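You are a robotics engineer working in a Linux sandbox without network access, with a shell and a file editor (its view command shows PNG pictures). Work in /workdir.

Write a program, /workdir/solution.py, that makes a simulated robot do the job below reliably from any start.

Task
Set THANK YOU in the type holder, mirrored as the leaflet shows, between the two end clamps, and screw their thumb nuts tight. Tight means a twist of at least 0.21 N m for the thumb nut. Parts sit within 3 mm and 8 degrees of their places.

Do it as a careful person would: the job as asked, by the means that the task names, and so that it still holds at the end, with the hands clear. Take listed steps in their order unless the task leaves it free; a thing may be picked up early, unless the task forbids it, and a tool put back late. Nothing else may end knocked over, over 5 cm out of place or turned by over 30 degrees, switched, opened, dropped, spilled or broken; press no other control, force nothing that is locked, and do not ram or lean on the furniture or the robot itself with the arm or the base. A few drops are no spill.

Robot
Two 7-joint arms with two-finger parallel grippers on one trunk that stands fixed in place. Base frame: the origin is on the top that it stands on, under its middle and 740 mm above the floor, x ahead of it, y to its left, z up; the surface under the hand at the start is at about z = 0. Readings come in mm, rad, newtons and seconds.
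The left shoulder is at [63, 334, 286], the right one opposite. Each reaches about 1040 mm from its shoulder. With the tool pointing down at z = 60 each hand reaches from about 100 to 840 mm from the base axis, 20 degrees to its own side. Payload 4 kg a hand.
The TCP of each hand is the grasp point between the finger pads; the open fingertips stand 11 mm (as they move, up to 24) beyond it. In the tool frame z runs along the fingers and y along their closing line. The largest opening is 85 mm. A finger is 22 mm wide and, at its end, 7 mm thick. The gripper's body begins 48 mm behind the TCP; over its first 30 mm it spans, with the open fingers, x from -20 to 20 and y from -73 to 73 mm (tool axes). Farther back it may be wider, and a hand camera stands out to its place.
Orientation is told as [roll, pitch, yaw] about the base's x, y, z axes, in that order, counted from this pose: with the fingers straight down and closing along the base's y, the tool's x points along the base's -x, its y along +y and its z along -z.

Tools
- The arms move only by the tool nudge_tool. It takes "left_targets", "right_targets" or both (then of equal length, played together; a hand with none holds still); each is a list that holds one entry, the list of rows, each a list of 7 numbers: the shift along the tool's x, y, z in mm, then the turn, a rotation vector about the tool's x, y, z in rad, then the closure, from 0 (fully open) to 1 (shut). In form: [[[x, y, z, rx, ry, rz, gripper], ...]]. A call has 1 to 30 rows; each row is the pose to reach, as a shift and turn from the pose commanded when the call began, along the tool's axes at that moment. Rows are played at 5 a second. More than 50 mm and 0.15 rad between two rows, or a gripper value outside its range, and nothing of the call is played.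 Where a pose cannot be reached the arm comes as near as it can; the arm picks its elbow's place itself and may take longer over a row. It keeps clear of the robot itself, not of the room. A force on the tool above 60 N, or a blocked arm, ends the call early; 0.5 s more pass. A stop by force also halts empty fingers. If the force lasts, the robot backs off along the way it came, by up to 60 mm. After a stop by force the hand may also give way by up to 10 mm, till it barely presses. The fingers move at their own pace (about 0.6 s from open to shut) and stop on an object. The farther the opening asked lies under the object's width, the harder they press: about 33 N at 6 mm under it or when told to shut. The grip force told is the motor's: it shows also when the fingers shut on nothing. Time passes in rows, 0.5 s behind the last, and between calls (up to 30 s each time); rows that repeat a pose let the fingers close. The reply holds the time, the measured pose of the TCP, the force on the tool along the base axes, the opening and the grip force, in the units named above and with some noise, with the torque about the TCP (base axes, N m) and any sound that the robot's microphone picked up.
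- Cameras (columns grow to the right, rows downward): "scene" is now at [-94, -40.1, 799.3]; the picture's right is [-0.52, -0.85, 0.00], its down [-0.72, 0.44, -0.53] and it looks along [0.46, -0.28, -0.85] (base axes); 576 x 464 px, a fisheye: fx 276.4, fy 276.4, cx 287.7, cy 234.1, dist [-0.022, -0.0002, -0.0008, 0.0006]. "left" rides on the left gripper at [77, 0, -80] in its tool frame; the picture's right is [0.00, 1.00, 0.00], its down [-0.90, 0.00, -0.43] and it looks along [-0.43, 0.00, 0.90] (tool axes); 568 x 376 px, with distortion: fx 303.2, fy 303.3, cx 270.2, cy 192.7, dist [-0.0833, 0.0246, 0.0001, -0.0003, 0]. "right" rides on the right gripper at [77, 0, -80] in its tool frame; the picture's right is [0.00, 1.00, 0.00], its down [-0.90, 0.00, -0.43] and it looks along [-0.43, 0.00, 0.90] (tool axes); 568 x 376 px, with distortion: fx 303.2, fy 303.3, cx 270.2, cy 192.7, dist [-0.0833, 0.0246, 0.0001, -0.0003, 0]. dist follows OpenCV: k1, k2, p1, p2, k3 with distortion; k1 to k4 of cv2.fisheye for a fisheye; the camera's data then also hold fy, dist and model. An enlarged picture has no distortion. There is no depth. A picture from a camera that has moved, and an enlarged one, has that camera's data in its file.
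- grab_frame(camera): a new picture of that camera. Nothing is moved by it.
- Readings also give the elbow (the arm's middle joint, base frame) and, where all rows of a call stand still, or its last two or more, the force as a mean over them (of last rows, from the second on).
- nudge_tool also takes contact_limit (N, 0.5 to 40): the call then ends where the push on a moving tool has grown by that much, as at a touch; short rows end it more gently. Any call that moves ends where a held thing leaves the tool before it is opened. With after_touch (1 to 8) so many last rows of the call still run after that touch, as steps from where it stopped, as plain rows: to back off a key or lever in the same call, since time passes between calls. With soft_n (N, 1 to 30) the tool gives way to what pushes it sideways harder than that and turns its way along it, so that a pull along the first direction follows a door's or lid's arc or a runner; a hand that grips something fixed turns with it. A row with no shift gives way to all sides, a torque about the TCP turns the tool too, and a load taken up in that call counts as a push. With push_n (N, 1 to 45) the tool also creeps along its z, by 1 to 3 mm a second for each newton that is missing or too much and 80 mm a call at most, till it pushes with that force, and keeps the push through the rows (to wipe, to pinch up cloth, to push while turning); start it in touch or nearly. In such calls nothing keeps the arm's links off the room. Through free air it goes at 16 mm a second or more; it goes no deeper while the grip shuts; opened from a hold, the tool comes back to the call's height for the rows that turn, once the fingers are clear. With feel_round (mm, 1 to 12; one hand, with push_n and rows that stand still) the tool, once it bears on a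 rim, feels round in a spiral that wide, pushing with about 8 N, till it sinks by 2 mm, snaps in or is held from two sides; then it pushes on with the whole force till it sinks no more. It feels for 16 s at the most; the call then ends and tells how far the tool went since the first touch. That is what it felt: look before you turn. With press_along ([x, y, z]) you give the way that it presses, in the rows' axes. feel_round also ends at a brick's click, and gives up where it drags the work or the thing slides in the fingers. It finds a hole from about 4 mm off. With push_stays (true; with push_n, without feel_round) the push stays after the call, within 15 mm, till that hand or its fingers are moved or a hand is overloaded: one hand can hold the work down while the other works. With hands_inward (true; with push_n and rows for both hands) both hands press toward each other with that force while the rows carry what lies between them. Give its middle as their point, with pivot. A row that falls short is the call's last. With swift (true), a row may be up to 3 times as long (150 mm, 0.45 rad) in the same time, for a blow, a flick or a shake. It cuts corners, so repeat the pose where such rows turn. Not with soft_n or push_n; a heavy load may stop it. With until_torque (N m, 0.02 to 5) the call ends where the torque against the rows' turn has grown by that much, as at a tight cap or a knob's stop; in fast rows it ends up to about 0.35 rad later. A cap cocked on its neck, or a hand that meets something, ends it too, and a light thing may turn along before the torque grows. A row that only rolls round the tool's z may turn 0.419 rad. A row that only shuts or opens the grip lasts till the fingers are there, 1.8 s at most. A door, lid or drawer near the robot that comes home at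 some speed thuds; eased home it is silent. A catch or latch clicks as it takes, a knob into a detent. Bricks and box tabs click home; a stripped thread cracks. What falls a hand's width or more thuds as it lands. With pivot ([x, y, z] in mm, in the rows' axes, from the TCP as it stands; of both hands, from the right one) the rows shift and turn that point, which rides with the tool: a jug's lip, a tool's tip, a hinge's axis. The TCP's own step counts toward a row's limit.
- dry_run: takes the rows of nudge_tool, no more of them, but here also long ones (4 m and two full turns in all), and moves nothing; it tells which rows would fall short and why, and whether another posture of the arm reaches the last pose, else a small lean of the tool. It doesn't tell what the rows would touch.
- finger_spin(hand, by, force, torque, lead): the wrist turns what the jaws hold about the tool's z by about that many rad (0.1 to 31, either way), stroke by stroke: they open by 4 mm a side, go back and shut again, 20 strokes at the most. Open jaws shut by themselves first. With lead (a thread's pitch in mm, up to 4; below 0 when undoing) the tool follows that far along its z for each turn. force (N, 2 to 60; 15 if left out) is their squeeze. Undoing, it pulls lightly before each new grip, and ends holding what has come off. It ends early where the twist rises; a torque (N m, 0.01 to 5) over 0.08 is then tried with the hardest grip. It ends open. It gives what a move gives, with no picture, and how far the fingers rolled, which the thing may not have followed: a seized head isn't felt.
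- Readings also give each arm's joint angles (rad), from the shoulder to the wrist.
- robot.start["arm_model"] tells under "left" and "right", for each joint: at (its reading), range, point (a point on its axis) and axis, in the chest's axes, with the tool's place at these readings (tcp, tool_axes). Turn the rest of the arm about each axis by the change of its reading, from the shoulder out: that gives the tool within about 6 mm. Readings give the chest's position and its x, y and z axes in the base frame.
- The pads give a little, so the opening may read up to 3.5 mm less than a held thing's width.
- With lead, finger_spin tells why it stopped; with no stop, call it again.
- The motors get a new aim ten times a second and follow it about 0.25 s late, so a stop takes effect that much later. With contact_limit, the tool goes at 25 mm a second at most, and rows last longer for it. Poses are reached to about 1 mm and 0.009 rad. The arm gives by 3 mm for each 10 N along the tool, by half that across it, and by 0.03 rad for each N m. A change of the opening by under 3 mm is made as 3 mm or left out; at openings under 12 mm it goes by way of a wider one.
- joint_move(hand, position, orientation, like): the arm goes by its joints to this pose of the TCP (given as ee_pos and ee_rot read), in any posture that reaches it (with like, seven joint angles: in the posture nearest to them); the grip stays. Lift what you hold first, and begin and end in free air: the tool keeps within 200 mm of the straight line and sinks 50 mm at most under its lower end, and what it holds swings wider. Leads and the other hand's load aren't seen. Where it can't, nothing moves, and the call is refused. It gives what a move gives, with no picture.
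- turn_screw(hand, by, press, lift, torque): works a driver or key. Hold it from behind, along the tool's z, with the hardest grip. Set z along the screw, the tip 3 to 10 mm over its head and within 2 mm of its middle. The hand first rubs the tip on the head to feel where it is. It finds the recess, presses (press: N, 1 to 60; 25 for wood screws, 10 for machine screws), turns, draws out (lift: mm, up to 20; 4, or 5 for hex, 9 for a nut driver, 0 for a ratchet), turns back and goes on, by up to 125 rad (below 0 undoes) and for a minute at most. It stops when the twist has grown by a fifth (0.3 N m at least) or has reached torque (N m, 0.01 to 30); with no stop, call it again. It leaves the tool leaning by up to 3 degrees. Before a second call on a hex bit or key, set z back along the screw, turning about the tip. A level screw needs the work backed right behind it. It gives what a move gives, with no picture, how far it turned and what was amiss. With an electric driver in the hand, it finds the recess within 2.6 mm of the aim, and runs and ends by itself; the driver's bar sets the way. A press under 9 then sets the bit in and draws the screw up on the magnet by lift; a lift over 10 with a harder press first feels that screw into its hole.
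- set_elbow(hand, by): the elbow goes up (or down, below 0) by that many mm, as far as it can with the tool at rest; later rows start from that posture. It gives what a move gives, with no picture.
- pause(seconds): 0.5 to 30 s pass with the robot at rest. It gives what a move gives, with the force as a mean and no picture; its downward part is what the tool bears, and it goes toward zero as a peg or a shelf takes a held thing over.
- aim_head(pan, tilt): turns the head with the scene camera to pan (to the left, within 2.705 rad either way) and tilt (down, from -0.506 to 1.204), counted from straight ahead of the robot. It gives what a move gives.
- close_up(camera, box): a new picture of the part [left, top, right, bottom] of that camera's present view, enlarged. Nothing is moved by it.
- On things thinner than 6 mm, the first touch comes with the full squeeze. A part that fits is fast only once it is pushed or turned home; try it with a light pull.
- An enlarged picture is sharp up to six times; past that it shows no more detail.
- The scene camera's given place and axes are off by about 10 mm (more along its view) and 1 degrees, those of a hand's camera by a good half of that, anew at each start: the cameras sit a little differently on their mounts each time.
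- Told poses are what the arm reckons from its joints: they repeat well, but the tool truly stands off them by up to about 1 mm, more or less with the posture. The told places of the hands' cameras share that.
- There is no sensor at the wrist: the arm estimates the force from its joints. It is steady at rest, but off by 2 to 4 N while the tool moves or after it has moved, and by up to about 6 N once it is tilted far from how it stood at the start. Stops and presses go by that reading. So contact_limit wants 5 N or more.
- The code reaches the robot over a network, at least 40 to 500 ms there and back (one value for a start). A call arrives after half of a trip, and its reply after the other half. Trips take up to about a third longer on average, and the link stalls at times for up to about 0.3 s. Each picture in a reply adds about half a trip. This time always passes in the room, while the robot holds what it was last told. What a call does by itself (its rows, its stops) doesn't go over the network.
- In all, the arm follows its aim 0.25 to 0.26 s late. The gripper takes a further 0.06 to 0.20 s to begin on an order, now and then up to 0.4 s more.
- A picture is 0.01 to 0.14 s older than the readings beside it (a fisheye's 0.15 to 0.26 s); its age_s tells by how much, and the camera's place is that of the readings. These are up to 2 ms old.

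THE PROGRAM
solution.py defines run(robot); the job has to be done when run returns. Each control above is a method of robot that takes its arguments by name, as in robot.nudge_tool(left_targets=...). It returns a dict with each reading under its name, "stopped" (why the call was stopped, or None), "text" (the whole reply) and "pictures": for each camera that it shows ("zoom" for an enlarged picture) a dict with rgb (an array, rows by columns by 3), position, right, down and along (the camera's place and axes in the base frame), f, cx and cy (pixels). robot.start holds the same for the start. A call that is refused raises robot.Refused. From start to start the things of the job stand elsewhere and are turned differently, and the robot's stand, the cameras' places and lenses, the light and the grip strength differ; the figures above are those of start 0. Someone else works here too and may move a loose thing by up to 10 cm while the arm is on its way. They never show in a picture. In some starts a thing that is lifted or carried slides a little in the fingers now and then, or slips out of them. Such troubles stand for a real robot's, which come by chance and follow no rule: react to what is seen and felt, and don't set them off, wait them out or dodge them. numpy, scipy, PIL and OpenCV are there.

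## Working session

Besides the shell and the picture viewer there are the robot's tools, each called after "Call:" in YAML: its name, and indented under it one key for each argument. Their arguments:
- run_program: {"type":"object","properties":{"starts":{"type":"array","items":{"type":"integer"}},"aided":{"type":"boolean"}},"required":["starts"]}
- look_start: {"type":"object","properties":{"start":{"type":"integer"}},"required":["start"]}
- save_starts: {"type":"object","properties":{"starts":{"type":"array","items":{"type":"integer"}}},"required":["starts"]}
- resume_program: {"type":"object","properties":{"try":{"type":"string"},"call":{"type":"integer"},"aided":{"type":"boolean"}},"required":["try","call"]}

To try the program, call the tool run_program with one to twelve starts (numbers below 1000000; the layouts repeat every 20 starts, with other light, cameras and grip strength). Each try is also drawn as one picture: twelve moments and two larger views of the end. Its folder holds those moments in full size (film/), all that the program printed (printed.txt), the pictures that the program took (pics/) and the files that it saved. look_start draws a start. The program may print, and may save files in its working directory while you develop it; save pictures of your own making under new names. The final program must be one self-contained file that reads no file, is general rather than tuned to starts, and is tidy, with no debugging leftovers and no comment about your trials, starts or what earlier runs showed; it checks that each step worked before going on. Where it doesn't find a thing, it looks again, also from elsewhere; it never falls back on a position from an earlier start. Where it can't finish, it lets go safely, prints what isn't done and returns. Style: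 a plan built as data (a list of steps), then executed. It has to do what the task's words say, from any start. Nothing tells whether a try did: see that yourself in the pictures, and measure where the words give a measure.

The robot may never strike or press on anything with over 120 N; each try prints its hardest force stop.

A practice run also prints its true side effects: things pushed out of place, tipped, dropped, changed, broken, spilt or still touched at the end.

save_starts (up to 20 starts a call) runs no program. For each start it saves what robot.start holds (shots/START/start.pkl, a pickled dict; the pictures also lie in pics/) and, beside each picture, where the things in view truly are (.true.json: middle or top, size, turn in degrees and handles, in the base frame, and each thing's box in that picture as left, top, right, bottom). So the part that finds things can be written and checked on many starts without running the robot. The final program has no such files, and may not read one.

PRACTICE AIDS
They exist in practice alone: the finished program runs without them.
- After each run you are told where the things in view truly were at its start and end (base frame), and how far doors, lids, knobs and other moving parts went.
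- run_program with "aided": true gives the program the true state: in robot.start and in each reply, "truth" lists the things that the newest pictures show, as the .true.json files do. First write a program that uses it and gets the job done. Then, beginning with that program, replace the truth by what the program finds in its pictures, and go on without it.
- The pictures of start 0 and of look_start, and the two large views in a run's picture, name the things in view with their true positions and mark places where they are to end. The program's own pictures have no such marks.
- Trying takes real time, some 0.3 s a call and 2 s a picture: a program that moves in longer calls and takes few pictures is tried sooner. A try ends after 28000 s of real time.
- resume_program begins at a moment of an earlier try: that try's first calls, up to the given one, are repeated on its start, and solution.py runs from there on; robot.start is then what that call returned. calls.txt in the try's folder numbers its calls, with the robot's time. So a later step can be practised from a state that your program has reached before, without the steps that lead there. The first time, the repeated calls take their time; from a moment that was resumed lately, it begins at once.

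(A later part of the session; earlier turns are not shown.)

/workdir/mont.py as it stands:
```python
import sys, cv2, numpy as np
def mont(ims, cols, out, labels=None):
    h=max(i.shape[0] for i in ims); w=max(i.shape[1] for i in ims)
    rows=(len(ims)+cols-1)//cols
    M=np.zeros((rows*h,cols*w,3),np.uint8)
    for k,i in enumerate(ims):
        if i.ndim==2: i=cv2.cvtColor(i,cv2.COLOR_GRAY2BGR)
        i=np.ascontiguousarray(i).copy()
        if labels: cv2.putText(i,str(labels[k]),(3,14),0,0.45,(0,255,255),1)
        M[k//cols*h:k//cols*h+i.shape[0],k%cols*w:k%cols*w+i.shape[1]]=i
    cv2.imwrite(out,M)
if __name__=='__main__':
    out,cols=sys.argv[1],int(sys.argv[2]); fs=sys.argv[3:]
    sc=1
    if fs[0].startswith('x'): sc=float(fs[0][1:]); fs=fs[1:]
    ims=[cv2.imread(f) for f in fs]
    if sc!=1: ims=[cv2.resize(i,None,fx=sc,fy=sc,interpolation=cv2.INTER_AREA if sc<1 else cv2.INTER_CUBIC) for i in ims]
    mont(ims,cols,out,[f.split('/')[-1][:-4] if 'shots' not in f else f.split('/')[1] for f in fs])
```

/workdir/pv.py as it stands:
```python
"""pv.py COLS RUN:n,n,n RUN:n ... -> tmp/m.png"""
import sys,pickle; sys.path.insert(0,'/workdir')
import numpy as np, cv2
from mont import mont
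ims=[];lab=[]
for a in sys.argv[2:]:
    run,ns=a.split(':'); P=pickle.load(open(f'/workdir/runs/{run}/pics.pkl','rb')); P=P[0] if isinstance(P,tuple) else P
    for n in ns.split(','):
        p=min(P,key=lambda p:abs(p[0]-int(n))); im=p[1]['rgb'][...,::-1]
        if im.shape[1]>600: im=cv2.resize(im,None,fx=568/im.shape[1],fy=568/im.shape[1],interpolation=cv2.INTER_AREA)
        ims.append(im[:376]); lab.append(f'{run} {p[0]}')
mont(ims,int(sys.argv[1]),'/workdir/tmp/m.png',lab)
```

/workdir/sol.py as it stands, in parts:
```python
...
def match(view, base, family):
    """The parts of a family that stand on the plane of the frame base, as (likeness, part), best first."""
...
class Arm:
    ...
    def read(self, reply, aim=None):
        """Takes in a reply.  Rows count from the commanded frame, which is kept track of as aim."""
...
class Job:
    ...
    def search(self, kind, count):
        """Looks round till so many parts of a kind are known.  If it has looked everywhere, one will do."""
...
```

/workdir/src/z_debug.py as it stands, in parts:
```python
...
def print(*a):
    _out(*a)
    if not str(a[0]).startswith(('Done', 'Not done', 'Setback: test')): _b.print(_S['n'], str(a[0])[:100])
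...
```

```bash
cd /workdir; tail -32 runs/029_start167/log.txt | cut -c1-150; python3 pv.py 2 029_start167:227,366,369; cat > tmp/st_slide.py <<'E'
import re,glob
for f in sorted(glob.glob('runs/02[2-9]_start*/log.txt')):
    L=open(f).read().split('\n'); step=None
    for i,l in enumerate(L):
        m=re.search(r'plan set the (\w+) at x (-?\d+), y (-?\d+)',l)
        if m: step=m.groups()
        if 'plan hang' in l or 'plan screw' in l: step=None
        m=re.search(r'fit share ([\d.]+) n \d+ d \[([^\]]*)\] at \[([^\]]*)\]',l)
        if m and step:
            d=[float(v) for v in m[2].split()]; at=[float(v) for v in m[3].split()]
            if at[2]>40 and max(abs(d[0]),abs(d[2]))>1.6:
                nxt=[re.sub(r'.*-> ','',x)[:40] for x in L[i:i+8] if 'lower' in x]
                print(f.split('/')[1],step,l[:6],m[1],d[:3],d[4],nxt)
E
python3 tmp/st_slide.py
```

```text
[347 t514 r988] notice nut[310, -112, -135] | T nut unseen 172 cpu 0.7
[347 t514 r988] fit share 0.99 n 72 d [-0.97  0.98 -0.01 -0.   -0.   -0.  ] at [ 311.44 -111.51    0.58   -2.36] cpu 0.0
[348 t518 r993] nudge r 17 {'contact_limit': 14} [311.3, -111.6, 26.9] [-0.002, 0.0, 0.002] F [0.6, -0.3, 0.4] w 38.7 q [ 0.49  0.62 -0.3   2.22  0.52
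[349 t520 r995] nudge r 1  [311.3, -111.6, 27.1] [-0.002, -0.002, 0.002] F [0.4, -0.3, -0.3] w 28.8 q [ 0.49  0.62 -0.3   2.22  0.52  0.36  1.92] 2.2 
[350 t521 r997] nudge r 2  [310.8, -111.6, 92.3] [-0.002, -0.002, 0.002] F [1.2, -1.6, -0.5] w 28.8 q [ 0.35  0.47 -0.48  2.17  0.39  0.58  2.03] 1.7 
[352 t524 r1003] nudge r 8  [336.7, 159.3, 92.5] [0.0, 0.0, 0.002] F [0.7, -2.0, 0.9] w 28.8 q [ 0.82  0.85 -0.44  1.35  0.38  1.02  1.81] 4.7 
[353 t524 r1004] fit share 0.92 n 72 d [-0.73  0.78 -0.52  0.44  0.15 -0.  ] at [337.77 159.27  64.97  -2.35] cpu 0.0
[354 t527 r1009] nudge r 10 {'contact_limit': 14} [335.1, 159.8, 56.9] [0.0, 0.008, 0.002] F [1.6, -0.5, 1.0] w 28.8 q [ 0.83  0.9  -0.42  1.38  0.4  
[354 t527 r1009] lower ((0, 17.5), (0, 6.5)) -> 7.2 part [-0.19  0.64  7.22  0.07 -0.09  0.08] cpu 0.0
[355 t528 r1011] nudge r 1  [335.1, 160.5, 56.6] [0.0, 0.008, 0.002] F [0.2, -0.8, -0.2] w 38.7 q [ 0.83  0.91 -0.42  1.38  0.4   0.95  1.8 ] 2.4 
[356 t529 r1012] nudge r 1  [335.4, 160.0, 96.2] [0.002, 0.007, 0.002] F [1.2, -0.5, -0.4] w 38.7 q [ 0.83  0.84 -0.42  1.35  0.36  1.03  1.83] 0.9 
[357 t529 r1013] fit share 0.99 n 72 d [ 0.32  0.41  0.   -0.01  0.    1.53] at [335.43 159.57  29.65  -2.33] cpu 0.1
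Done: screw the nut at x 100, y 0.
[359 t534 r1019] nudge l 11  [380.2, 660.1, 329.7] [0.004, 0.002, -1.482] F [0.5, 0.7, 0.9] w 38.7 q [-0.37  0.39  0.67  1.36 -0.24  1.47 -0.63] 3.5 
[361 t536 r1021] nudge r 3  [372.1, 229.5, 148.9] [0.0, 0.003, 0.002] F [0.8, -1.2, 0.6] w 38.7 q [ 0.9   0.97 -0.42  0.89  0.35  1.35  1.91] 1.3 
[362 t536 r1022] fit share 0.91 n 125 d [-1.61 -0.32  0.   -0.01  0.02  0.16] at [461.45 246.57  11.95  -2.35] cpu 0.0
[362 t536 r1022] fit share 0.84 n 147 d [-1.54 -0.23  0.02 -0.02  0.   -0.93] at [444.36 229.33  12.    -2.37] cpu 0.0
[362 t536 r1022] fit share 0.86 n 110 d [-1.55 -0.26 -0.   -0.01  0.05 -0.08] at [427.24 212.24  12.01  -2.36] cpu 0.0
[362 t536 r1022] fit share 0.51 n 88 d [-1.5  -0.5   0.01 -0.   -0.03 -4.11] at [409.93 195.25  12.06  -2.43] cpu 0.0
[362 t536 r1022] fit share 0.93 n 98 d [ 0.11  0.31 -0.01 -0.01  0.05  0.35] at [392.27 176.42  12.08  -2.35] cpu 0.0
[362 t536 r1022] fit share 0.53 n 38 d [-0.67  0.71  0.    0.   -0.    1.42] at [421.32 285.31  11.91  -2.33] cpu 0.1
[362 t536 r1022] fit share 0.88 n 108 d [-0.9   0.33 -0.01  0.    0.03  0.35] at [404.11 268.62  11.93  -2.35] cpu 0.0
[362 t536 r1022] fit share 0.92 n 102 d [-0.92  0.29 -0.03 -0.02 -0.05  2.38] at [387.   251.54  11.95  -2.31] cpu 0.0
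[362 t536 r1022] fit share 0.91 n 93 d [-1.18  0.08 -0.   -0.    0.02  1.3 ] at [369.93 234.75  12.01  -2.33] cpu 0.0
[362 t536 r1022] fit share 0.95 n 60 d [-0.62 -0.02  0.01 -0.   -0.09  0.17] at [352.37 217.3   12.05  -2.35] cpu 0.0
[362 t536 r1022] fit share 0.26 n 26 d [-0.06  0.81  0.    0.    0.01 -0.26] at [477.32 301.06  29.36  -2.36] cpu 0.0
[362 t536 r1022] fit share 0.97 n 72 d [-0.31  0.11  0.   -0.01  0.   -0.68] at [335.66 160.22  29.65  -2.37] cpu 0.0
[364 t539 r1026] nudge l 8  [476.4, 367.1, 220.3] [0.0, 0.002, -1.571] F [0.9, 2.2, 0.7] w 38.7 q [ 0.3   0.37  0.54  1.75 -0.21  1.09 -1.26] 2.6 
[365 t539 r1027] fit share 0.90 n 72 d [ 0.2  -0.05  0.   -0.01  0.    0.  ] at [476.06 300.23  29.32  -2.36] cpu 0.0
[367 t543 r1031] nudge l 7  [408.1, 630.1, 330.1] [-0.002, 0.003, -0.943] F [0.4, 3.0, 2.0] w 38.7 q [-0.22  0.41  0.78  1.36 -0.28  1.48 -1.23] 2.4 
[369 t547 r1035] nudge r 12  [385.2, -177.7, 330.2] [0.003, 0.002, -1.211] F [1.5, -0.1, -0.8] w 38.7 q [ 0.26  0.13 -0.2   1.65  0.02  1.36  1.47] 2.
[369 t547 r1035] end
022_start64 ('N', '-25', '28') [181 t 0.89 [0.11, 0.29, 1.7] -0.12 ['0.9 part [ 3.2   0.38  0.9  -0.16 -0.01 ', '0.1 part [ 2.59  0.27  0.12 -0.01 -0.36 ']
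022_start65 ('K', '-49', '28') [109 t 0.15 [3.49, 2.75, -2.73] -2.0 ['-1.4 part [ 0.39 -0.05 -1.43 -0.09  0.03']
022_start70 ('N', '-25', '28') [203 t 0.88 [-1.83, -0.17, 1.15] -0.32 ['0.4 part [-3.94  0.43  0.39  0.43  0.17 ', '0.1 part [-3.03  0.08  0.1  -0.07  0.41 ']
022_start71 ('N', '-25', '28') [157 t 0.79 [0.63, 0.86, 4.65] -6.86 ['26.8 part [-8.25 -0.25 26.79 -0.65  0.63', '1.7 part [-3.19 -0.05  1.66 -0.31  0.06 ']
022_start71 ('N', '-25', '28') [160 t 0.90 [2.0, -0.4, -1.59] -4.19 ['1.7 part [-3.19 -0.05  1.66 -0.31  0.06 ', '0.0 part [-2.52 -0.18  0.02  0.01  0.32 ']
023_start81 ('K', '-49', '28') [102 t 0.85 [-2.74, 0.33, -0.12] 0.35 ['-0.9 part [ 3.17 -0.51 -0.88  0.04  0.18', '0.0 part [-0.64 -0.29 -0.   -0.08 -0.2  ']
023_start81 ('A', '-0', '28') [132 t 0.25 [-5.96, -0.79, 1.86] 11.48 ['2.6 part [ 0.94 -0.03  2.62  0.06  0.18 ']
023_start81 ('A', '-0', '28') [147 t 0.83 [0.01, 0.05, -1.87] 0.7 ['-0.2 part [ 2.59 -0.03 -0.18  0.06 -0.15', '0.2 part [-0.66  0.08  0.17 -0.02 -0.3  ']
023_start81 ('U', '-25', '-28') [224 t 0.73 [-1.83, -0.35, -3.48] -0.06 ['0.8 part [ 3.93 -0.57  0.77 -0.34 -0.12 ', '-0.2 part [ 1.49  0.22 -0.15 -0.03 -0.42']
023_start81 ('O', '-0', '-28') [239 t 0.17 [-0.73, 1.88, 2.69] 10.7 ['6.2 part [ 0.07  0.09  6.22  0.23  0.16 ']
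023_start81 ('heart', '48', '-28') [290 t 0.93 [-1.87, 0.48, 0.02] 0.81 ['1.2 part [-0.27  0.37  1.15  0.23  0.24 ', '0.1 part [-0.67  0.12  0.14 -0.36 -0.   ']
023_start83 ('H', '24', '28') [179 t 0.90 [1.49, 0.55, 1.89] -0.06 ['0.1 part [-3.02 -0.06  0.13  0.27 -0.11 ', '0.2 part [ 0.01 -0.02  0.17  0.26 -0.02 ']
023_start83 ('heart', '-49', '-28') [250 t 0.95 [2.27, 0.86, 0.86] -0.06 ['0.1 part [2.43 0.15 0.06 0.09 0.07 0.14]', '0.1 part [ 0.54 -0.13  0.1   0.1  -0.05 ']
023_start83 ('heart', '48', '-28') [380 t 0.88 [1.87, -0.25, 0.56] -1.16 ['-0.6 part [ 0.14  0.13 -0.64 -0.22 -0.18', '0.0 part [ 0.05 -0.58  0.03 -0.13  0.3  ']
023_start86 ('K', '-49', '28') [116 t 0.90 [2.3, 0.27, 0.68] -0.43 ['-0.2 part [ 3.29 -0.04 -0.2   0.    0.05', '-0.2 part [-0.51 -0.09 -0.17  0.05 -0.12']
023_start86 ('heart', '48', '-28') [297 t 0.97 [-1.76, 0.2, -0.45] 0.59 ['0.6 part [ 0.08  0.19  0.63 -0.02  0.02 ', '0.2 part [ 0.58  0.52  0.2  -0.15  0.02 ']
023_start88 ('Y', '24', '-28') [287 t 0.91 [-1.88, -0.43, 0.36] -0.02 ['-0.2 part [ 3.25  0.11 -0.17 -0.04 -0.23', '0.1 part [ 1.15 -0.27  0.07 -0.07 -0.22 ']
023_start90 ('K', '-49', '28') [100 t 0.86 [-0.87, -0.35, -2.12] 0.51 ['-0.1 part [ 2.94  0.37 -0.09  0.29 -0.01', '0.2 part [ 1.11  0.    0.17 -0.07 -0.27 ']
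023_start90 ('N', '-25', '28') [117 t 0.89 [-1.63, -1.03, 1.18] 0.53 ['0.6 part [-3.59  0.26  0.62  0.04  0.59 ', '-0.0 part [-1.72 -0.   -0.03 -0.14 -0.31']
023_start92 ('N', '-25', '28') [152 t 0.86 [2.94, 0.84, 1.07] -0.21 ['0.7 part [-2.63  0.04  0.71 -0.31 -0.05 ', '0.1 part [-2.42 -0.55  0.1  -0.11  0.19 ']
023_start92 ('H', '24', '28') [187 t 0.93 [1.96, -0.88, 0.46] -0.05 ['-0.2 part [ 2.16 -0.06 -0.18  0.29 -0.04', '0.2 part [ 0.13  0.06  0.18  0.   -0.   ']
023_start92 ('T', '48', '28') [203 t 0.89 [1.93, -0.82, -0.11] -0.46 ['0.1 part [-0.27  0.26  0.1   0.32 -0.17 ', '0.0 part [-0.26  0.14  0.03 -0.06 -0.28 ']
023_start92 ('O', '-0', '-28') [277 t 0.96 [1.76, 0.99, 0.14] -0.54 ['-0.0 part [-2.87 -0.45 -0.01 -0.16 -0.38', '-0.2 part [-0.56 -0.45 -0.17 -0.06 -0.02']
023_start93 ('Y', '24', '-28') [300 t 0.95 [1.79, -1.14, 1.44] -0.37 ['1.1 part [ 3.49 -0.33  1.13  0.07 -0.43 ', '0.0 part [ 1.77  0.53  0.03  0.08 -0.1  ']
023_start94 ('K', '-49', '28') [98 t1 0.86 [-0.7, 0.3, -2.61] 1.67 ['0.9 part [ 3.39  0.35  0.93  0.15 -0.04 ', '0.2 part [ 2.18  0.48  0.22  0.12 -0.19 ']
023_start94 ('heart', '-49', '-28') [181 t 0.93 [-1.8, -0.91, 0.58] -0.47 ['0.2 part [ 3.8  -0.03  0.19 -0.41 -0.28 ', '-0.0 part [ 0.27  0.07 -0.04  0.02  0.06']
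023_start97 ('N', '-25', '28') [156 t 0.85 [2.17, 0.56, 0.97] -0.25 ['25.7 part [ 7.88  0.04 25.67 -0.19 -0.95', '1.1 part [ 3.6  -0.39  1.15 -0.25 -0.07 ']
023_start97 ('A', '-0', '28') [176 t 0.82 [2.0, -0.38, -0.65] -0.27 ['0.2 part [ 3.17 -0.51  0.22 -0.02 -0.05 ', '0.3 part [-0.14  0.21  0.28 -0.03  0.05 ']
023_start98 ('H', '24', '28') [152 t 0.74 [1.76, 0.51, -0.58] 0.2 ['-0.2 part [ 3.35 -0.09 -0.18 -0.    0.02', '-0.1 part [ 0.53  0.03 -0.08  0.11 -0.09']
025_start101 ('Y', '24', '-28') [265 t 0.91 [-1.75, -0.67, 0.41] 0.21 ['-0.0 part [ 2.83 -0.02 -0.    0.12  0.08', '0.0 part [-0.24  0.16  0.    0.02 -0.09 ']
025_start102 ('K', '-49', '28') [156 t 0.89 [-2.52, -0.67, 0.59] 0.4 ['0.0 part [ 3.29 -0.18  0.03 -0.27 -0.01 ', '0.0 part [-0.41  0.12  0.03  0.01 -0.27 ']
025_start102 ('heart', '-49', '-28') [235 t 0.90 [1.1, -0.57, 1.73] -1.77 ['2.0 part [ 3.9   0.2   1.96 -0.05 -0.29 ', '0.3 part [ 0.41  0.35  0.34 -0.08  0.04 ']
025_start102 ('U', '-25', '-28') [264 t 0.93 [0.46, 0.51, -3.27] 1.02 ['0.3 part [ 3.15 -0.07  0.26 -0.17 -0.09 ', '-0.0 part [ 0.76  0.16 -0.03 -0.22 -0.21']
025_start102 ('O', '-0', '-28') [280 t 0.95 [-0.11, 0.46, -3.3] 0.47 ['0.0 part [ 3.04  0.4   0.04 -0.18  0.27 ', '-0.2 part [-0.28  0.08 -0.22 -0.1  -0.08']
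025_start102 ('Y', '24', '-28') [297 t 0.97 [1.79, 0.07, 0.3] -0.09 ['0.4 part [ 2.46  0.36  0.38 -0.15 -0.17 ', '0.2 part [-0.01  0.37  0.18  0.01 -0.17 ']
025_start103 ('A', '-0', '28') [194 t 0.80 [1.09, 0.51, 1.73] -0.88 ['-0.4 part [ 3.61  0.25 -0.4   0.14 -0.28', '0.3 part [ 0.25 -0.27  0.27 -0.23 -0.16 ']
025_start103 ('U', '-25', '-28') [283 t 0.94 [-3.42, 0.04, -0.33] 0.48 ['-0.8 part [ 3.05  0.16 -0.81 -0.29 -0.16', '0.1 part [ 0.28  0.36  0.1   0.13 -0.14 ']
025_start104 ('T', '48', '28') [171 t 0.97 [-1.82, -0.03, 1.54] -0.47 ['-0.3 part [ 0.27 -0.06 -0.34  0.25 -0.03', '0.2 part [ 1.11 -0.15  0.2   0.07 -0.21 ']
025_start104 ('heart', '-49', '-28') [189 t 0.97 [1.61, 0.17, -1.37] -0.32 ['3.3 part [ 3.6  -0.5   3.3  -0.14 -0.04 ', '0.0 part [ 1.79 -0.14  0.01  0.03 -0.57 ', '0.0 part [ 0.96  0.02  0.02  0.14 -0.11 ']
025_start104 ('U', '-25', '-28') [209 t 0.78 [-2.52, 0.11, 0.18] 0.67 ['-0.8 part [ 2.73  0.35 -0.79  0.26  0.25', '-0.1 part [-0.13 -0.18 -0.11 -0.01 -0.08']
025_start104 ('heart', '48', '-28') [276 t 0.95 [-1.72, -0.2, -0.34] -0.26 ['0.1 part [-0.14  0.29  0.07  0.08 -0.1  ', '0.1 part [-0.12  0.28  0.12  0.11 -0.21 ']
025_start105 ('K', '-49', '28') [90 t1 0.87 [-2.94, -0.24, 0.46] 0.47 ['0.6 part [2.84 0.24 0.62 0.09 0.1  0.07]', '-0.1 part [-0.33 -0.28 -0.08 -0.21 -0.18']
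025_start105 ('A', '-0', '28') [120 t 0.86 [-2.05, -0.12, 0.25] 0.1 ['-0.3 part [ 2.66  0.07 -0.29  0.04  0.13', '0.1 part [ 1.26  0.13  0.13  0.02 -0.17 ', '0.1 part [ 0.59 -0.01  0.13 -0.09 -0.12 ']
025_start105 ('U', '-25', '-28') [199 t 0.93 [-2.33, -0.12, 0.01] 0.19 ['-0.1 part [ 3.34  0.05 -0.14 -0.04  0.1 ', '0.4 part [-0.29 -0.46  0.42 -0.26 -0.3  ']
025_start105 ('heart', '48', '-28') [256 t 0.88 [-1.79, -0.01, 0.62] 0.96 ['0.7 part [-0.77  0.27  0.73 -0.12  0.3  ', '0.2 part [-0.93  0.13  0.23 -0.09 -0.07 ']
025_start106 ('heart', '-49', '-28') [224 t 0.97 [2.32, 0.0, 0.34] -0.14 ['0.9 part [ 3.61 -0.54  0.94 -0.22 -0.24 ', '-0.0 part [-0.12 -0.27 -0.01 -0.02 -0.09']
025_start106 ('U', '-25', '-28') [243 t 0.97 [0.2, 0.33, -4.95] 2.22 ['-0.2 part [ 3.01 -0.47 -0.22 -0.34 -0.13', '0.3 part [ 0.57 -0.23  0.28 -0.14  0.01 ']
025_start107 ('heart', '48', '-28') [263 t 0.92 [-2.0, -0.42, -0.87] -0.08 ['2.0 part [-0.33  0.06  2.01 -0.09  0.18 ', '0.1 part [ 0.3   0.18  0.09 -0.    0.03 ']
025_start108 ('A', '-0', '28') [154 t 0.81 [2.04, -0.52, 0.27] 0.15 ['0.0 part [ 3.28  0.13 -0.    0.22 -0.07 ', '-0.1 part [ 0.67 -0.32 -0.07 -0.01 -0.06']
025_start109 ('K', '-49', '28') [123 t 0.79 [-2.08, 0.14, 0.18] 0.54 ['-0.4 part [ 2.98  0.2  -0.35 -0.1  -0.08', '0.0 part [-0.15 -0.32  0.04 -0.04 -0.29 ']
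025_start109 ('H', '24', '28') [188 t 0.87 [0.15, 0.27, -4.88] -1.57 ['-0.1 part [ 3.53  0.25 -0.12  0.05 -0.1 ', '-0.2 part [-0.35  0.   -0.21  0.12  0.03']
025_start109 ('O', '-0', '-28') [275 t 0.92 [-0.29, -0.46, -2.09] 0.27 ['-1.1 part [-3.79 -0.11 -1.09 -0.07  0.28', '0.1 part [-0.22  0.22  0.1  -0.    0.13 ']
025_start109 ('heart', '48', '-28') [320 t 0.95 [1.77, 1.09, 0.21] -0.08 ['2.2 part [ 0.53  0.25  2.21 -0.13  0.08 ', '0.2 part [ 0.03 -0.71  0.21  0.   -0.09 ']
025_start110 ('U', '-25', '-28') [213 t 0.96 [-1.81, -0.42, -2.21] -1.52 ['-0.3 part [ 2.49  0.07 -0.28  0.1   0.05', '0.0 part [ 0.78 -0.34  0.05  0.04 -0.12 ']
025_start110 ('heart', '48', '-28') [271 t 0.97 [2.11, -0.8, -0.56] 0.44 ['1.1 part [0.09 0.3  1.05 0.2  0.18 0.01]', '0.6 part [-0.73  0.17  0.59  0.11  0.04 ']
025_start111 ('H', '24', '28') [190 t 0.91 [-1.77, 0.35, -0.65] 0.42 ['-0.7 part [ 2.41 -0.08 -0.75 -0.19 -0.08', '0.0 part [-0.26 -0.1   0.01  0.02  0.04 ']
025_start111 ('O', '-0', '-28') [275 t 0.94 [0.47, 0.76, -3.48] -0.44 ['-0.5 part [-3.41  0.53 -0.46  0.32  0.12', '-0.0 part [ 0.51  0.12 -0.01 -0.06 -0.05']
026_start120 ('A', '-0', '28') [278 t 0.11 [-1.63, -2.6, 0.76] 0.74 ['-0.0 part [ 0.15 -0.04 -0.01 -0.01  0.1 ']
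026_start56 ('A', '-0', '28') [264 t 0.78 [-1.68, 0.65, 0.43] 0.41 ['0.1 part [ 3.32  0.22  0.07 -0.18 -0.14 ', '0.1 part [ 1.2  -0.37  0.15 -0.22 -0.12 ', '0.6 part [-0.71 -0.22  0.65 -0.1  -0.12 ']
026_start58 ('N', '-25', '28') [270 t 0.89 [1.48, 0.14, 1.68] -0.06 ['1.0 part [3.05 0.29 1.04 0.05 0.02 0.07]', '0.3 part [-0.05 -0.05  0.27 -0.01 -0.09 ']
027_start113 ('K', '-49', '28') [124 t 0.94 [2.17, 0.58, 0.34] -0.36 ['0.2 part [ 3.87  0.68  0.24  0.03 -0.06 ', '0.1 part [ 0.4   0.14  0.11 -0.16  0.12 ']
027_start113 ('O', '-0', '-28') [255 t 0.92 [2.04, 0.81, -0.38] -0.27 ['-0.5 part [-3.63  0.12 -0.53  0.21 -0.14', '0.1 part [ 0.26  0.3   0.14  0.    0.09 ']
027_start116 ('K', '-49', '28') [119 t 0.92 [1.83, -0.44, 1.22] -0.54 ['-0.4 part [ 3.67  0.36 -0.37  0.06 -0.3 ', '0.1 part [ 0.83  0.27  0.11 -0.15 -0.13 ']
027_start116 ('Y', '24', '-28') [271 t 0.88 [-2.1, 0.15, 0.78] -0.07 ['0.7 part [ 3.44 -0.15  0.72  0.18 -0.11 ', '0.2 part [ 0.85 -0.13  0.23 -0.16 -0.21 ']
027_start117 ('A', '-0', '28') [127 t 0.85 [-1.9, -0.79, 0.24] 0.19 ['-0.9 part [ 3.7  -0.18 -0.93  0.08  0.19', '0.3 part [-0.67 -0.52  0.31  0.12  0.03 ']
027_start117 ('Y', '24', '-28') [244 t 0.92 [1.63, 0.2, 1.01] -0.37 ['0.9 part [3.18 0.62 0.87 0.09 0.01 0.06]', '-0.0 part [ 0.06 -0.48 -0.01  0.06 -0.13']
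027_start148 ('N', '-25', '28') [180 t 0.90 [1.79, 0.2, 0.48] -0.1 ['0.2 part [ 1.76 -0.13  0.15 -0.11  0.19 ', '0.0 part [-0.09 -0.13  0.01 -0.03  0.11 ']
027_start148 ('Y', '24', '-28') [313 t 0.92 [0.5, 0.29, -2.32] 0.15 ['1.6 part [ 3.23  0.54  1.59  0.12 -0.24 ', '0.4 part [-0.37  0.24  0.39 -0.48 -0.15 ']
027_start151 ('U', '-25', '-28') [246 t 0.95 [-0.02, 0.18, -1.98] -0.66 ['0.0 part [3.4  0.19 0.01 0.19 0.15 0.19]', '-0.1 part [ 0.54 -0.07 -0.13  0.09 -0.06']
027_start151 ('heart', '48', '-28') [328 t 0.95 [-2.11, -0.87, -0.73] -1.54 ['13.3 part [ 2.04  0.24 13.28  0.38 -0.44', '0.1 part [-0.01 -0.25  0.1  -0.42  0.29 ']
028_start112 ('H', '24', '28') [184 t 0.90 [-1.72, 0.5, 0.7] -0.06 ['-0.4 part [ 2.63 -0.49 -0.36 -0.23  0.15', '0.2 part [ 0.86 -0.23  0.21 -0.08  0.01 ']
028_start118 ('N', '-25', '28') [112 t 0.88 [1.04, -0.6, 1.87] -0.49 ['2.0 part [ 3.85 -0.27  1.98 -0.32 -0.23 ', '0.3 part [-0.01  0.32  0.29 -0.11  0.07 ']
028_start141 ('N', '-25', '28') [115 t 0.72 [0.19, 0.54, 1.8] 0.14 ['0.9 part [-3.75 -0.18  0.87 -0.19  0.15 ', '0.2 part [-0.2  -0.13  0.23 -0.08 -0.03 ']
028_start141 ('A', '-0', '28') [130 t 0.79 [-0.87, -0.03, -2.39] -0.29 ['0.6 part [ 3.47  0.52  0.6   0.14 -0.02 ', '0.2 part [-0.19 -0.03  0.19  0.08 -0.01 ']
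028_start141 ('H', '24', '28') [148 t 0.85 [-1.78, 0.8, 1.15] 0.43 ['1.0 part [-3.35 -0.18  1.03  0.08  0.16 ', '0.2 part [-0.08 -0.34  0.23  0.07 -0.17 ']
028_start141 ('heart', '-49', '-28') [185 t 0.95 [-1.63, 0.9, -0.5] -0.26 ['-0.3 part [ 3.42  0.08 -0.34  0.19 -0.25', '0.1 part [-0.63 -0.23  0.07 -0.32 -0.01 ']
028_start141 ('Y', '24', '-28') [241 t 0.91 [-2.04, 0.77, -0.93] -0.16 ['1.6 part [ 2.8   0.    1.56  0.03 -0.15 ', '0.1 part [ 0.52  0.01  0.09 -0.21  0.01 ']
028_start142 ('U', '-25', '-28') [232 t 0.93 [2.6, 0.93, -0.32] 0.63 ['-0.1 part [ 2.51  0.49 -0.06  0.16  0.08', '-0.1 part [ 0.82 -0.08 -0.09 -0.12  0.02']
028_start153 ('K', '-49', '28') [113 t 0.90 [0.26, -0.03, 1.68] -0.09 ['-0.2 part [ 3.09  0.24 -0.21  0.11 -0.37', '-0.1 part [ 0.64 -0.38 -0.09 -0.09 -0.04']
028_start153 ('N', '-25', '28') [131 t 0.90 [-1.77, -0.5, 1.33] 0.31 ['1.2 part [-3.8   0.61  1.26  0.2   0.28 ', '0.0 part [ 0.07  0.01  0.    0.14  0.04 ']
028_start154 ('O', '-0', '-28') [259 t 0.92 [-0.51, 0.15, 1.7] -0.49 ['-0.1 part [ 3.42 -0.87 -0.11  0.15 -0.13', '0.1 part [-0.84 -0.52  0.11  0.06  0.12 ']
028_start156 ('Y', '24', '-28') [322 t 0.91 [-1.67, -0.02, -0.45] -0.12 ['0.4 part [ 3.25 -0.53  0.35  0.14 -0.26 ', '0.3 part [ 1.3  -0.27  0.3  -0.18 -0.24 ', '0.2 part [-0.62 -0.2   0.2  -0.18 -0.01 ']
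028_start158 ('T', '48', '28') [174 t 0.94 [-1.69, -0.6, 0.16] 0.24 ['-0.5 part [-0.12  0.19 -0.45 -0.17  0.04', '0.2 part [ 0.17  0.21  0.22 -0.05 -0.11 ']
028_start158 ('O', '-0', '-28') [225 t 0.93 [-1.83, 0.78, 0.54] -0.38 ['0.2 part [ 3.38 -0.61  0.16 -0.32 -0.26 ', '0.2 part [ 0.46  0.08  0.18 -0.04 -0.17 ']
028_start159 ('A', '-0', '28') [178 t 0.81 [2.27, -0.77, 0.83] -0.44 ['0.3 part [ 3.46  0.06  0.29 -0.06 -0.37 ', '-0.0 part [-0.11 -0.16 -0.03  0.04  0.04']
028_start159 ('heart', '-49', '-28') [241 t 0.97 [1.63, -0.57, -0.15] 0.35 ['0.3 part [ 3.22  0.06  0.34 -0.18  0.13 ', '0.0 part [-0.31  0.25  0.   -0.13 -0.04 ']
028_start159 ('Y', '24', '-28') [323 t 0.94 [2.11, -0.71, 0.49] -0.14 ['0.2 part [ 3.31 -0.22  0.19 -0.04 -0.07 ', '0.0 part [ 0.79 -0.17  0.02 -0.07 -0.1  ']
029_start163 ('T', '48', '28') [208 t 0.96 [1.63, -0.15, 0.61] 0.37 ['0.3 part [ 0.97  0.22  0.31  0.43 -0.09 ', '-0.1 part [ 0.11 -0.05 -0.1  -0.16  0.12']
029_start163 ('heart', '48', '-28') [339 t 0.92 [1.76, -0.45, 0.4] -0.22 ['-0.6 part [-0.16 -0.39 -0.6  -0.01 -0.04', '0.0 part [ 0.5  -0.43  0.01 -0.11  0.09 ']
029_start166 ('O', '-0', '-28') [268 t 0.93 [2.48, -0.61, -0.71] -0.58 ['-0.1 part [ 3.34 -0.5  -0.13  0.12 -0.18', '0.4 part [-0.56 -0.68  0.38 -0.12  0.11 ']
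029_start167 ('T', '48', '28') [179 t 0.94 [3.11, 0.37, -0.37] -0.27 ['10.1 part [ 0.34 -0.29 10.08  0.07 -0.05', '8.9 part [-0.51 -0.21  8.9  -0.32  0.19 ']
029_start167 ('heart', '48', '-28') [322 t 0.95 [2.51, 0.03, 1.18] 0.04 ['-0.1 part [-0.74 -0.66 -0.06 -0.21  0.14', '0.1 part [-0.76 -0.32  0.06 -0.04  0.07 ']
029_start168 ('A', '-0', '28') [152 t 0.83 [-2.12, 1.04, 0.92] 0.11 ['-0.1 part [ 3.13  0.11 -0.13 -0.14  0.1 ', '0.3 part [-0.52  0.13  0.28 -0.08 -0.01 ']
029_start172 ('N', '-25', '28') [123 t 0.75 [2.2, 0.67, 0.4] 0.03 ['0.1 part [-2.69 -0.49  0.08 -0.25 -0.02 ', '-0.1 part [-0.05  0.08 -0.09 -0.06 -0.  ']
029_start172 ('A', '-0', '28') [141 t 0.78 [2.22, 0.27, -0.32] 0.02 ['-0.8 part [ 2.59  0.16 -0.85  0.02 -0.03', '0.2 part [ 0.43  0.32  0.18  0.06  0.   ']
029_start173 ('A', '-0', '28') [143 t 0.89 [2.96, -0.78, -0.01] -0.26 ['0.3 part [ 3.06 -0.1   0.33 -0.11 -0.14 ', '-0.1 part [-0.43 -0.04 -0.13 -0.03 -0.03']
029_start178 ('N', '-25', '28') [112 t 0.86 [1.09, -0.05, 1.74] -0.25 ['1.3 part [ 3.61  0.5   1.34 -0.06 -0.31 ', '0.3 part [-0.11 -0.09  0.29 -0.02 -0.11 ']
029_start178 ('A', '-0', '28') [132 t 0.79 [1.95, -0.56, 1.16] 0.04 ['0.6 part [2.33 0.26 0.64 0.11 0.19 0.03]', '0.2 part [-0.12 -0.16  0.2  -0.14 -0.09 ']
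```

View /workdir/tmp/m.png

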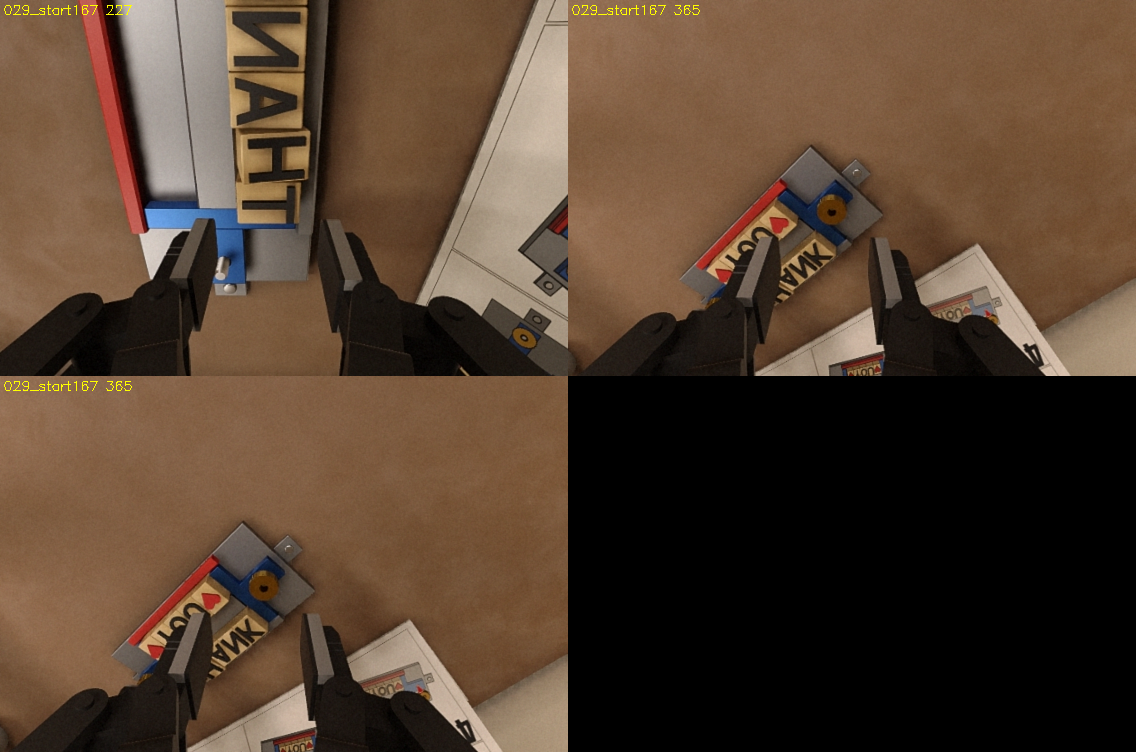

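```bash
cd /workdir; cat src/z_debug.py; cat tmp/t_cal.py; cat > tmp/st_ver.py <<'E'
import re,glob,collections
import numpy as np
v=collections.defaultdict(list)
for f in sorted(glob.glob('runs/02[3-9]_start*/log.txt')):
    L=open(f).read().split('\n')
    for i,l in enumerate(L):
        m=re.match(r'Done: (\w+) the (\w+)',l)
        if m:
            s=re.search(r'fit share ([\d.]+)',L[i-1])
            if s: v[m[2]].append((float(s[1]),f.split('/')[1]))
for k,a in v.items(): print(k,len(a),np.median([x[0] for x in a]),sorted(a)[:5])
E
python3 tmp/st_ver.py
```

```text
# ================================================================ debug wrapper (not part of the final file)
import time as _time, pickle as _pickle, traceback as _tb
np.set_printoptions(suppress=True, linewidth=220, precision=2)
_T0 = _time.time(); _run = run; _S = {'n': 0, 't': 0, 'pics': []}
import builtins as _b
_F = []
def _out(*a):
    if not _F: _F.append(open('log.txt', 'w'))
    _b.print(*a, file=_F[0], flush=True)
def _log(*a): _out(f"[{_S['n']} t{_S['t']:.0f} r{_time.time()-_T0:.0f}]", *a)
def print(*a):
    _out(*a)
    if not str(a[0]).startswith(('Done', 'Not done', 'Setback: test')): _b.print(_S['n'], str(a[0])[:100])
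_LIMIT = 1500; _NOSPIN = True; _DROP = 0
class _Abort(BaseException): pass
class _Spy:
    def __init__(s, r): s._r = r; s.start = r.start; s.Refused = r.Refused
    def __getattr__(s, name):
        f = getattr(s._r, name)
        def g(**k):
            if _S['t'] > _LIMIT or _S.get('stop'): raise _Abort()
            t = _time.time(); r = f(**k); _S['n'] += 1; _S['t'] = r.get('t', _S['t']); dt = round(_time.time() - t, 1)
            h = k.get('hand') or ('left' if 'left_targets' in k else 'right')
            if name in ('grab_frame', 'close_up'):
                _S['pics'].append((_S['n'], list(r['pictures'].values())[0], k['camera'], r.get('truth')))
            elif name == 'dry_run':
                if 'fall short' in r['text']: _log('dry', r['text'])
            elif f'{h}_ee_pos' in r:
                rows = k.get(f'{h}_targets', [[]])[0]
                extra = [l for l in r['text'].split('\n') if not l.startswith(('t:', 'left_', 'right_', 'chest', 'head pan', 'left joints allow', 'right joints allow'))]
                _log(name[:5], h[0], len(rows), {a: b for a, b in k.items() if a not in ('hand', 'like', 'position', 'orientation') and 'targets' not in a} or '', r[f'{h}_ee_pos'], r[f'{h}_ee_rot'], 'F', r[f'{h}_force'], 'w', r[f'{h}_width'], 'q', np.array(r[f'{h}_joint angles']), dt, extra or '')
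                if 'left the tool' in r['text']:
                    _b.print(_S['n'], 'SLIP', h, r[f'{h}_ee_pos'])
            return r
        return g
def _wrap(owner, name, show):
    f = getattr(owner, name) if not isinstance(owner, dict) else owner[name]
    def g(*a, **k):
        t = _time.process_time(); r = f(*a, **k)
        try:
            m = show(r, *a, **k)
            if m is not None: _log(name, m, f'cpu {_time.process_time()-t:.1f}')
        except Exception: _tb.print_exc()
        return r
    if isinstance(owner, dict): owner[name] = g
    else: setattr(owner, name, g)
def _p(m): return pose_of(m)[:4]
_wrap(globals(), 'fit', lambda r, view, edges, guess, spread, *a: f"share {r[1]:.2f} n {len(r[2])} d {untwist(inv(guess) @ r[0])*[1,1,1,57.3,57.3,57.3]} at {_p(r[0])}")
_wrap(globals(), 'calibrate', lambda r, *a: f"mount {untwist(r[0])*[1,1,1,57.3,57.3,57.3]} holder {_p(r[1])*[1,1,1,57.3]} err {r[2]:.2f}")
_wrap(globals(), 'find_leaflet', lambda r, v, h: f"{_p(inv(h) @ r[0])} {r[1]:.2f}")
_wrap(globals(), 'find_wall', lambda r, v, h: f"{_p(inv(h) @ r[0])} {r[1]:.2f}")
_seen = set()
def _notice(r, room, view, base, screens=None):
    new = [p for p in room.loose if id(p) not in _seen]; _seen.update(map(id, new)); _keep.extend(new)
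    return ' '.join(f"{p.kind}{np.round(_p(p.place)[[0,1,3]]*[1,1,57.3]).astype(int).tolist()}" for p in new) + ' | ' + ' '.join(sorted(p.kind for p in room.loose)) + f' unseen {room.unseen.sum()}'
_keep = []
_wrap(Room, 'notice', _notice)
_wrap(Room, 'plan', lambda r, room, step: f"{step}: " + (f"{r[0].arm.name} {'final' if r[2] else 'RELOC'} pick {r[0].pose(r[0].part.place)} put {r[0].pose(r[1])}" if r else 'NONE'))
_wrap(Job, 'lower', lambda r, job, goal, *o: f"{o} -> {r:.1f}" + (f" part {untwist(inv(goal) @ job.hold.arm.hand @ inv(job.hold.grip))*[1,1,1,57.3,57.3,57.3]}"))
_wrap(Job, '__init__', lambda r, job, robot: _S.update(job=job))
_wrap(globals(), 'locate', lambda r, views, kind, point, *a: f"{kind} {len(views)} views seed {point} -> {r[0].middle} z-axis {r[0].place[:3,2]} x-axis {r[0].place[:3,0]} filled {r[1]:.2f} truth {_near(r[0].middle)}")
_wrap(globals(), 'blobs', lambda r, *a: f"{len(r)} {np.round(r[:5,:2]).tolist()}")
def _near(p):
    T = _S['pics'][-1][3]; T = T['things'] if isinstance(T, dict) else T
    if not T: return None
    t = min(T, key=lambda t: norm(np.array(t['centre']) - p)); return t['name'], t['centre'], t['yaw'], t.get('tilt')
_search = Job.search
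def _search2(job, kind, count):
    _log('SEARCH', kind, count)
    return _search(job, kind, count)
Job.search = _search2
_examine = Job.examine
def _examine2(job, kind, point):
    _log('EXAMINE', kind, point); _S['exams'] = _S.get('exams', 0) + 1
    if _S['exams'] > 16: raise _Abort()
    return _examine(job, kind, point)
Job.examine = _examine2
if _NOSPIN:
    _sighting = Job.sighting
    Arm.spin = lambda arm, *a: True
    Job.sighting = lambda job, view, kind, goal: _sighting(job, view, kind, goal @ frame(z=7.5 * (kind == 'nut')))
if _DROP:
    PLAN = PLAN[:5] + PLAN[-2:]
    _follow = Job.follow
    def _follow2(job, arm, path):
        if 'dice' not in _S: _S['dice'] = np.random.default_rng(int(abs(job.robot.start['left_ee_pos'][0]) * 10)); _S['dropped'] = set()
        key = len(job.room.placed)
        if job.hold and job.hold.arm is arm and key not in _S['dropped'] and len(path) > 2:
            _S['dropped'].add(key)
            if _S['dice'].random() < _DROP:
                k = int(_S['dice'].integers(max(2, len(path) // 2), len(path) + 1)); c = max(0, k - 5)
                if c: _follow(job, arm, path[:c])
                rows = arm.rows(path[c:k])
                for row in rows[-3:]: row[6] = 0.4
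                arm.nudge(rows); arm.set_opening(0)
                _b.print(_S['n'], 'TESTDROP', job.hold.part.kind, apply(inv(job.room.holder), arm.pose[:3]).round()); _log('TESTDROP')
                raise Setback('test')
        return _follow(job, arm, path)
    Job.follow = _follow2
def run(robot):
    try: _run(_Spy(robot))
    except _Abort: _log('ABORTED')
    except Exception: _tb.print_exc()
    finally:
        j = _S.get('job'); _pickle.dump((_S['pics'], {**{a.name: (a.mount, a.holder) for a in j.arms}, 'scene': (j.scene_mount, j.room.holder)}), open('pics.pkl', 'wb')); _log('end'); _b.print('end', _S['n'], _S['t'])
"""t_cal.py EXTRA_MM RUN.. : hand calibration on saved pictures with added camera error and a poor guess"""
import sys,pickle,time,re; sys.path.insert(0,'/workdir')
from sol import *
np.set_printoptions(suppress=True,linewidth=200,precision=1)
extra=float(sys.argv[1])
for run in sys.argv[2:]:
    P,C=pickle.load(open(f'/workdir/runs/{run}/pics.pkl','rb'))
    log=open(f'/workdir/runs/{run}/log.txt').read()
    last=int(re.search(r'\[(\d+) [^\]]*\] notice',log).group(1))
    pics=[p for p in P if p[0]<=last and p[2]!='scene'][1:]
    g=np.random.default_rng(int(run.split('start')[1]))
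    H0=C['left'][1] if C['left'][1] is not None else C['right'][1]
    for cam in ('left','right'):
        a=g.uniform(0,7); E=twist(np.r_[extra*np.cos(a),extra*np.sin(a),g.normal(0,extra/2),g.normal(0,extra/1500,3)])
        V=[]
        for p in pics:
            if p[2]==cam:
                v=View(p[1],np.eye(4)); T=v.told@E
                V.append(View({**p[1],'position':T[:3,3],'right':T[:3,0],'down':T[:3,1],'along':T[:3,2]},np.eye(4)))
        a=g.uniform(0,7); guess=H0@frame(17*np.cos(a),17*np.sin(a),0,g.normal(0,.012))
        t=time.time(); F=[fit_holder(v,guess) for v in V]
        views=[v for v,f in zip(V,F) if f[1]>.25]; traces=[f[2] for f in F if f[1]>.25]
        m,h,_=calibrate(views,traces,guess,HAND_MOUNT,FREE_ON_TABLE)
        views=[View(v.picture,m) for v in views]
        m,h,err=calibrate(views,[trace(v,HOLDER_EDGES,h,2) for v in views],h,HAND_MOUNT,FREE_ON_TABLE)
        d=untwist(inv(C[cam][0])@E@m); dh=untwist(inv(C[cam][1])@h)
        print(run,cam,[round(float(f[1]),2) for f in F],'mount',untwist(E@m)[:3],'d',d[:3],'holder d',dh[:2],'err %.2f'%err,'cpu %.0f'%(time.time()-t),'BAD'*int(norm(dh[:2])>.7),flush=True)
clamp 142 0.755 [(0.6, '023_start86'), (0.64, '023_start94'), (0.64, '027_start114'), (0.65, '023_start83'), (0.65, '025_start100')]
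K 69 0.96 [(0.78, '023_start92'), (0.84, '023_start80'), (0.84, '023_start90'), (0.84, '025_start100'), (0.84, '026_start52')]
N 69 0.84 [(0.76, '025_start106'), (0.77, '023_start98'), (0.77, '025_start108'), (0.77, '026_start53'), (0.77, '026_start56')]
A 69 0.9 [(0.77, '023_start80'), (0.78, '029_start172'), (0.79, '029_start178'), (0.8, '026_start126'), (0.8, '026_start52')]
H 58 0.88 [(0.68, '028_start112'), (0.7, '025_start106'), (0.73, '029_start163'), (0.73, '029_start168'), (0.74, '025_start105')]
T 58 0.855 [(0.74, '023_start88'), (0.74, '025_start101'), (0.77, '028_start158'), (0.78, '023_start92'), (0.78, '025_start102')]
heart 115 0.82 [(0.7, '029_start163'), (0.72, '025_start109'), (0.72, '027_start116'), (0.72, '027_start119'), (0.72, '027_start143')]
U 58 0.885 [(0.78, '029_start168'), (0.81, '025_start111'), (0.81, '029_start172'), (0.82, '028_start158'), (0.82, '029_start178')]
O 58 0.9 [(0.82, '023_start88'), (0.84, '025_start101'), (0.84, '029_start168'), (0.85, '025_start102'), (0.85, '025_start104')]
Y 57 0.93 [(0.8, '023_start92'), (0.84, '025_start103'), (0.85, '025_start104'), (0.86, '023_start83'), (0.86, '025_start108')]
nut 132 0.89 [(0.74, '027_start148'), (0.75, '027_start151'), (0.76, '028_start141'), (0.78, '023_start81'), (0.79, '023_start83')]
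```

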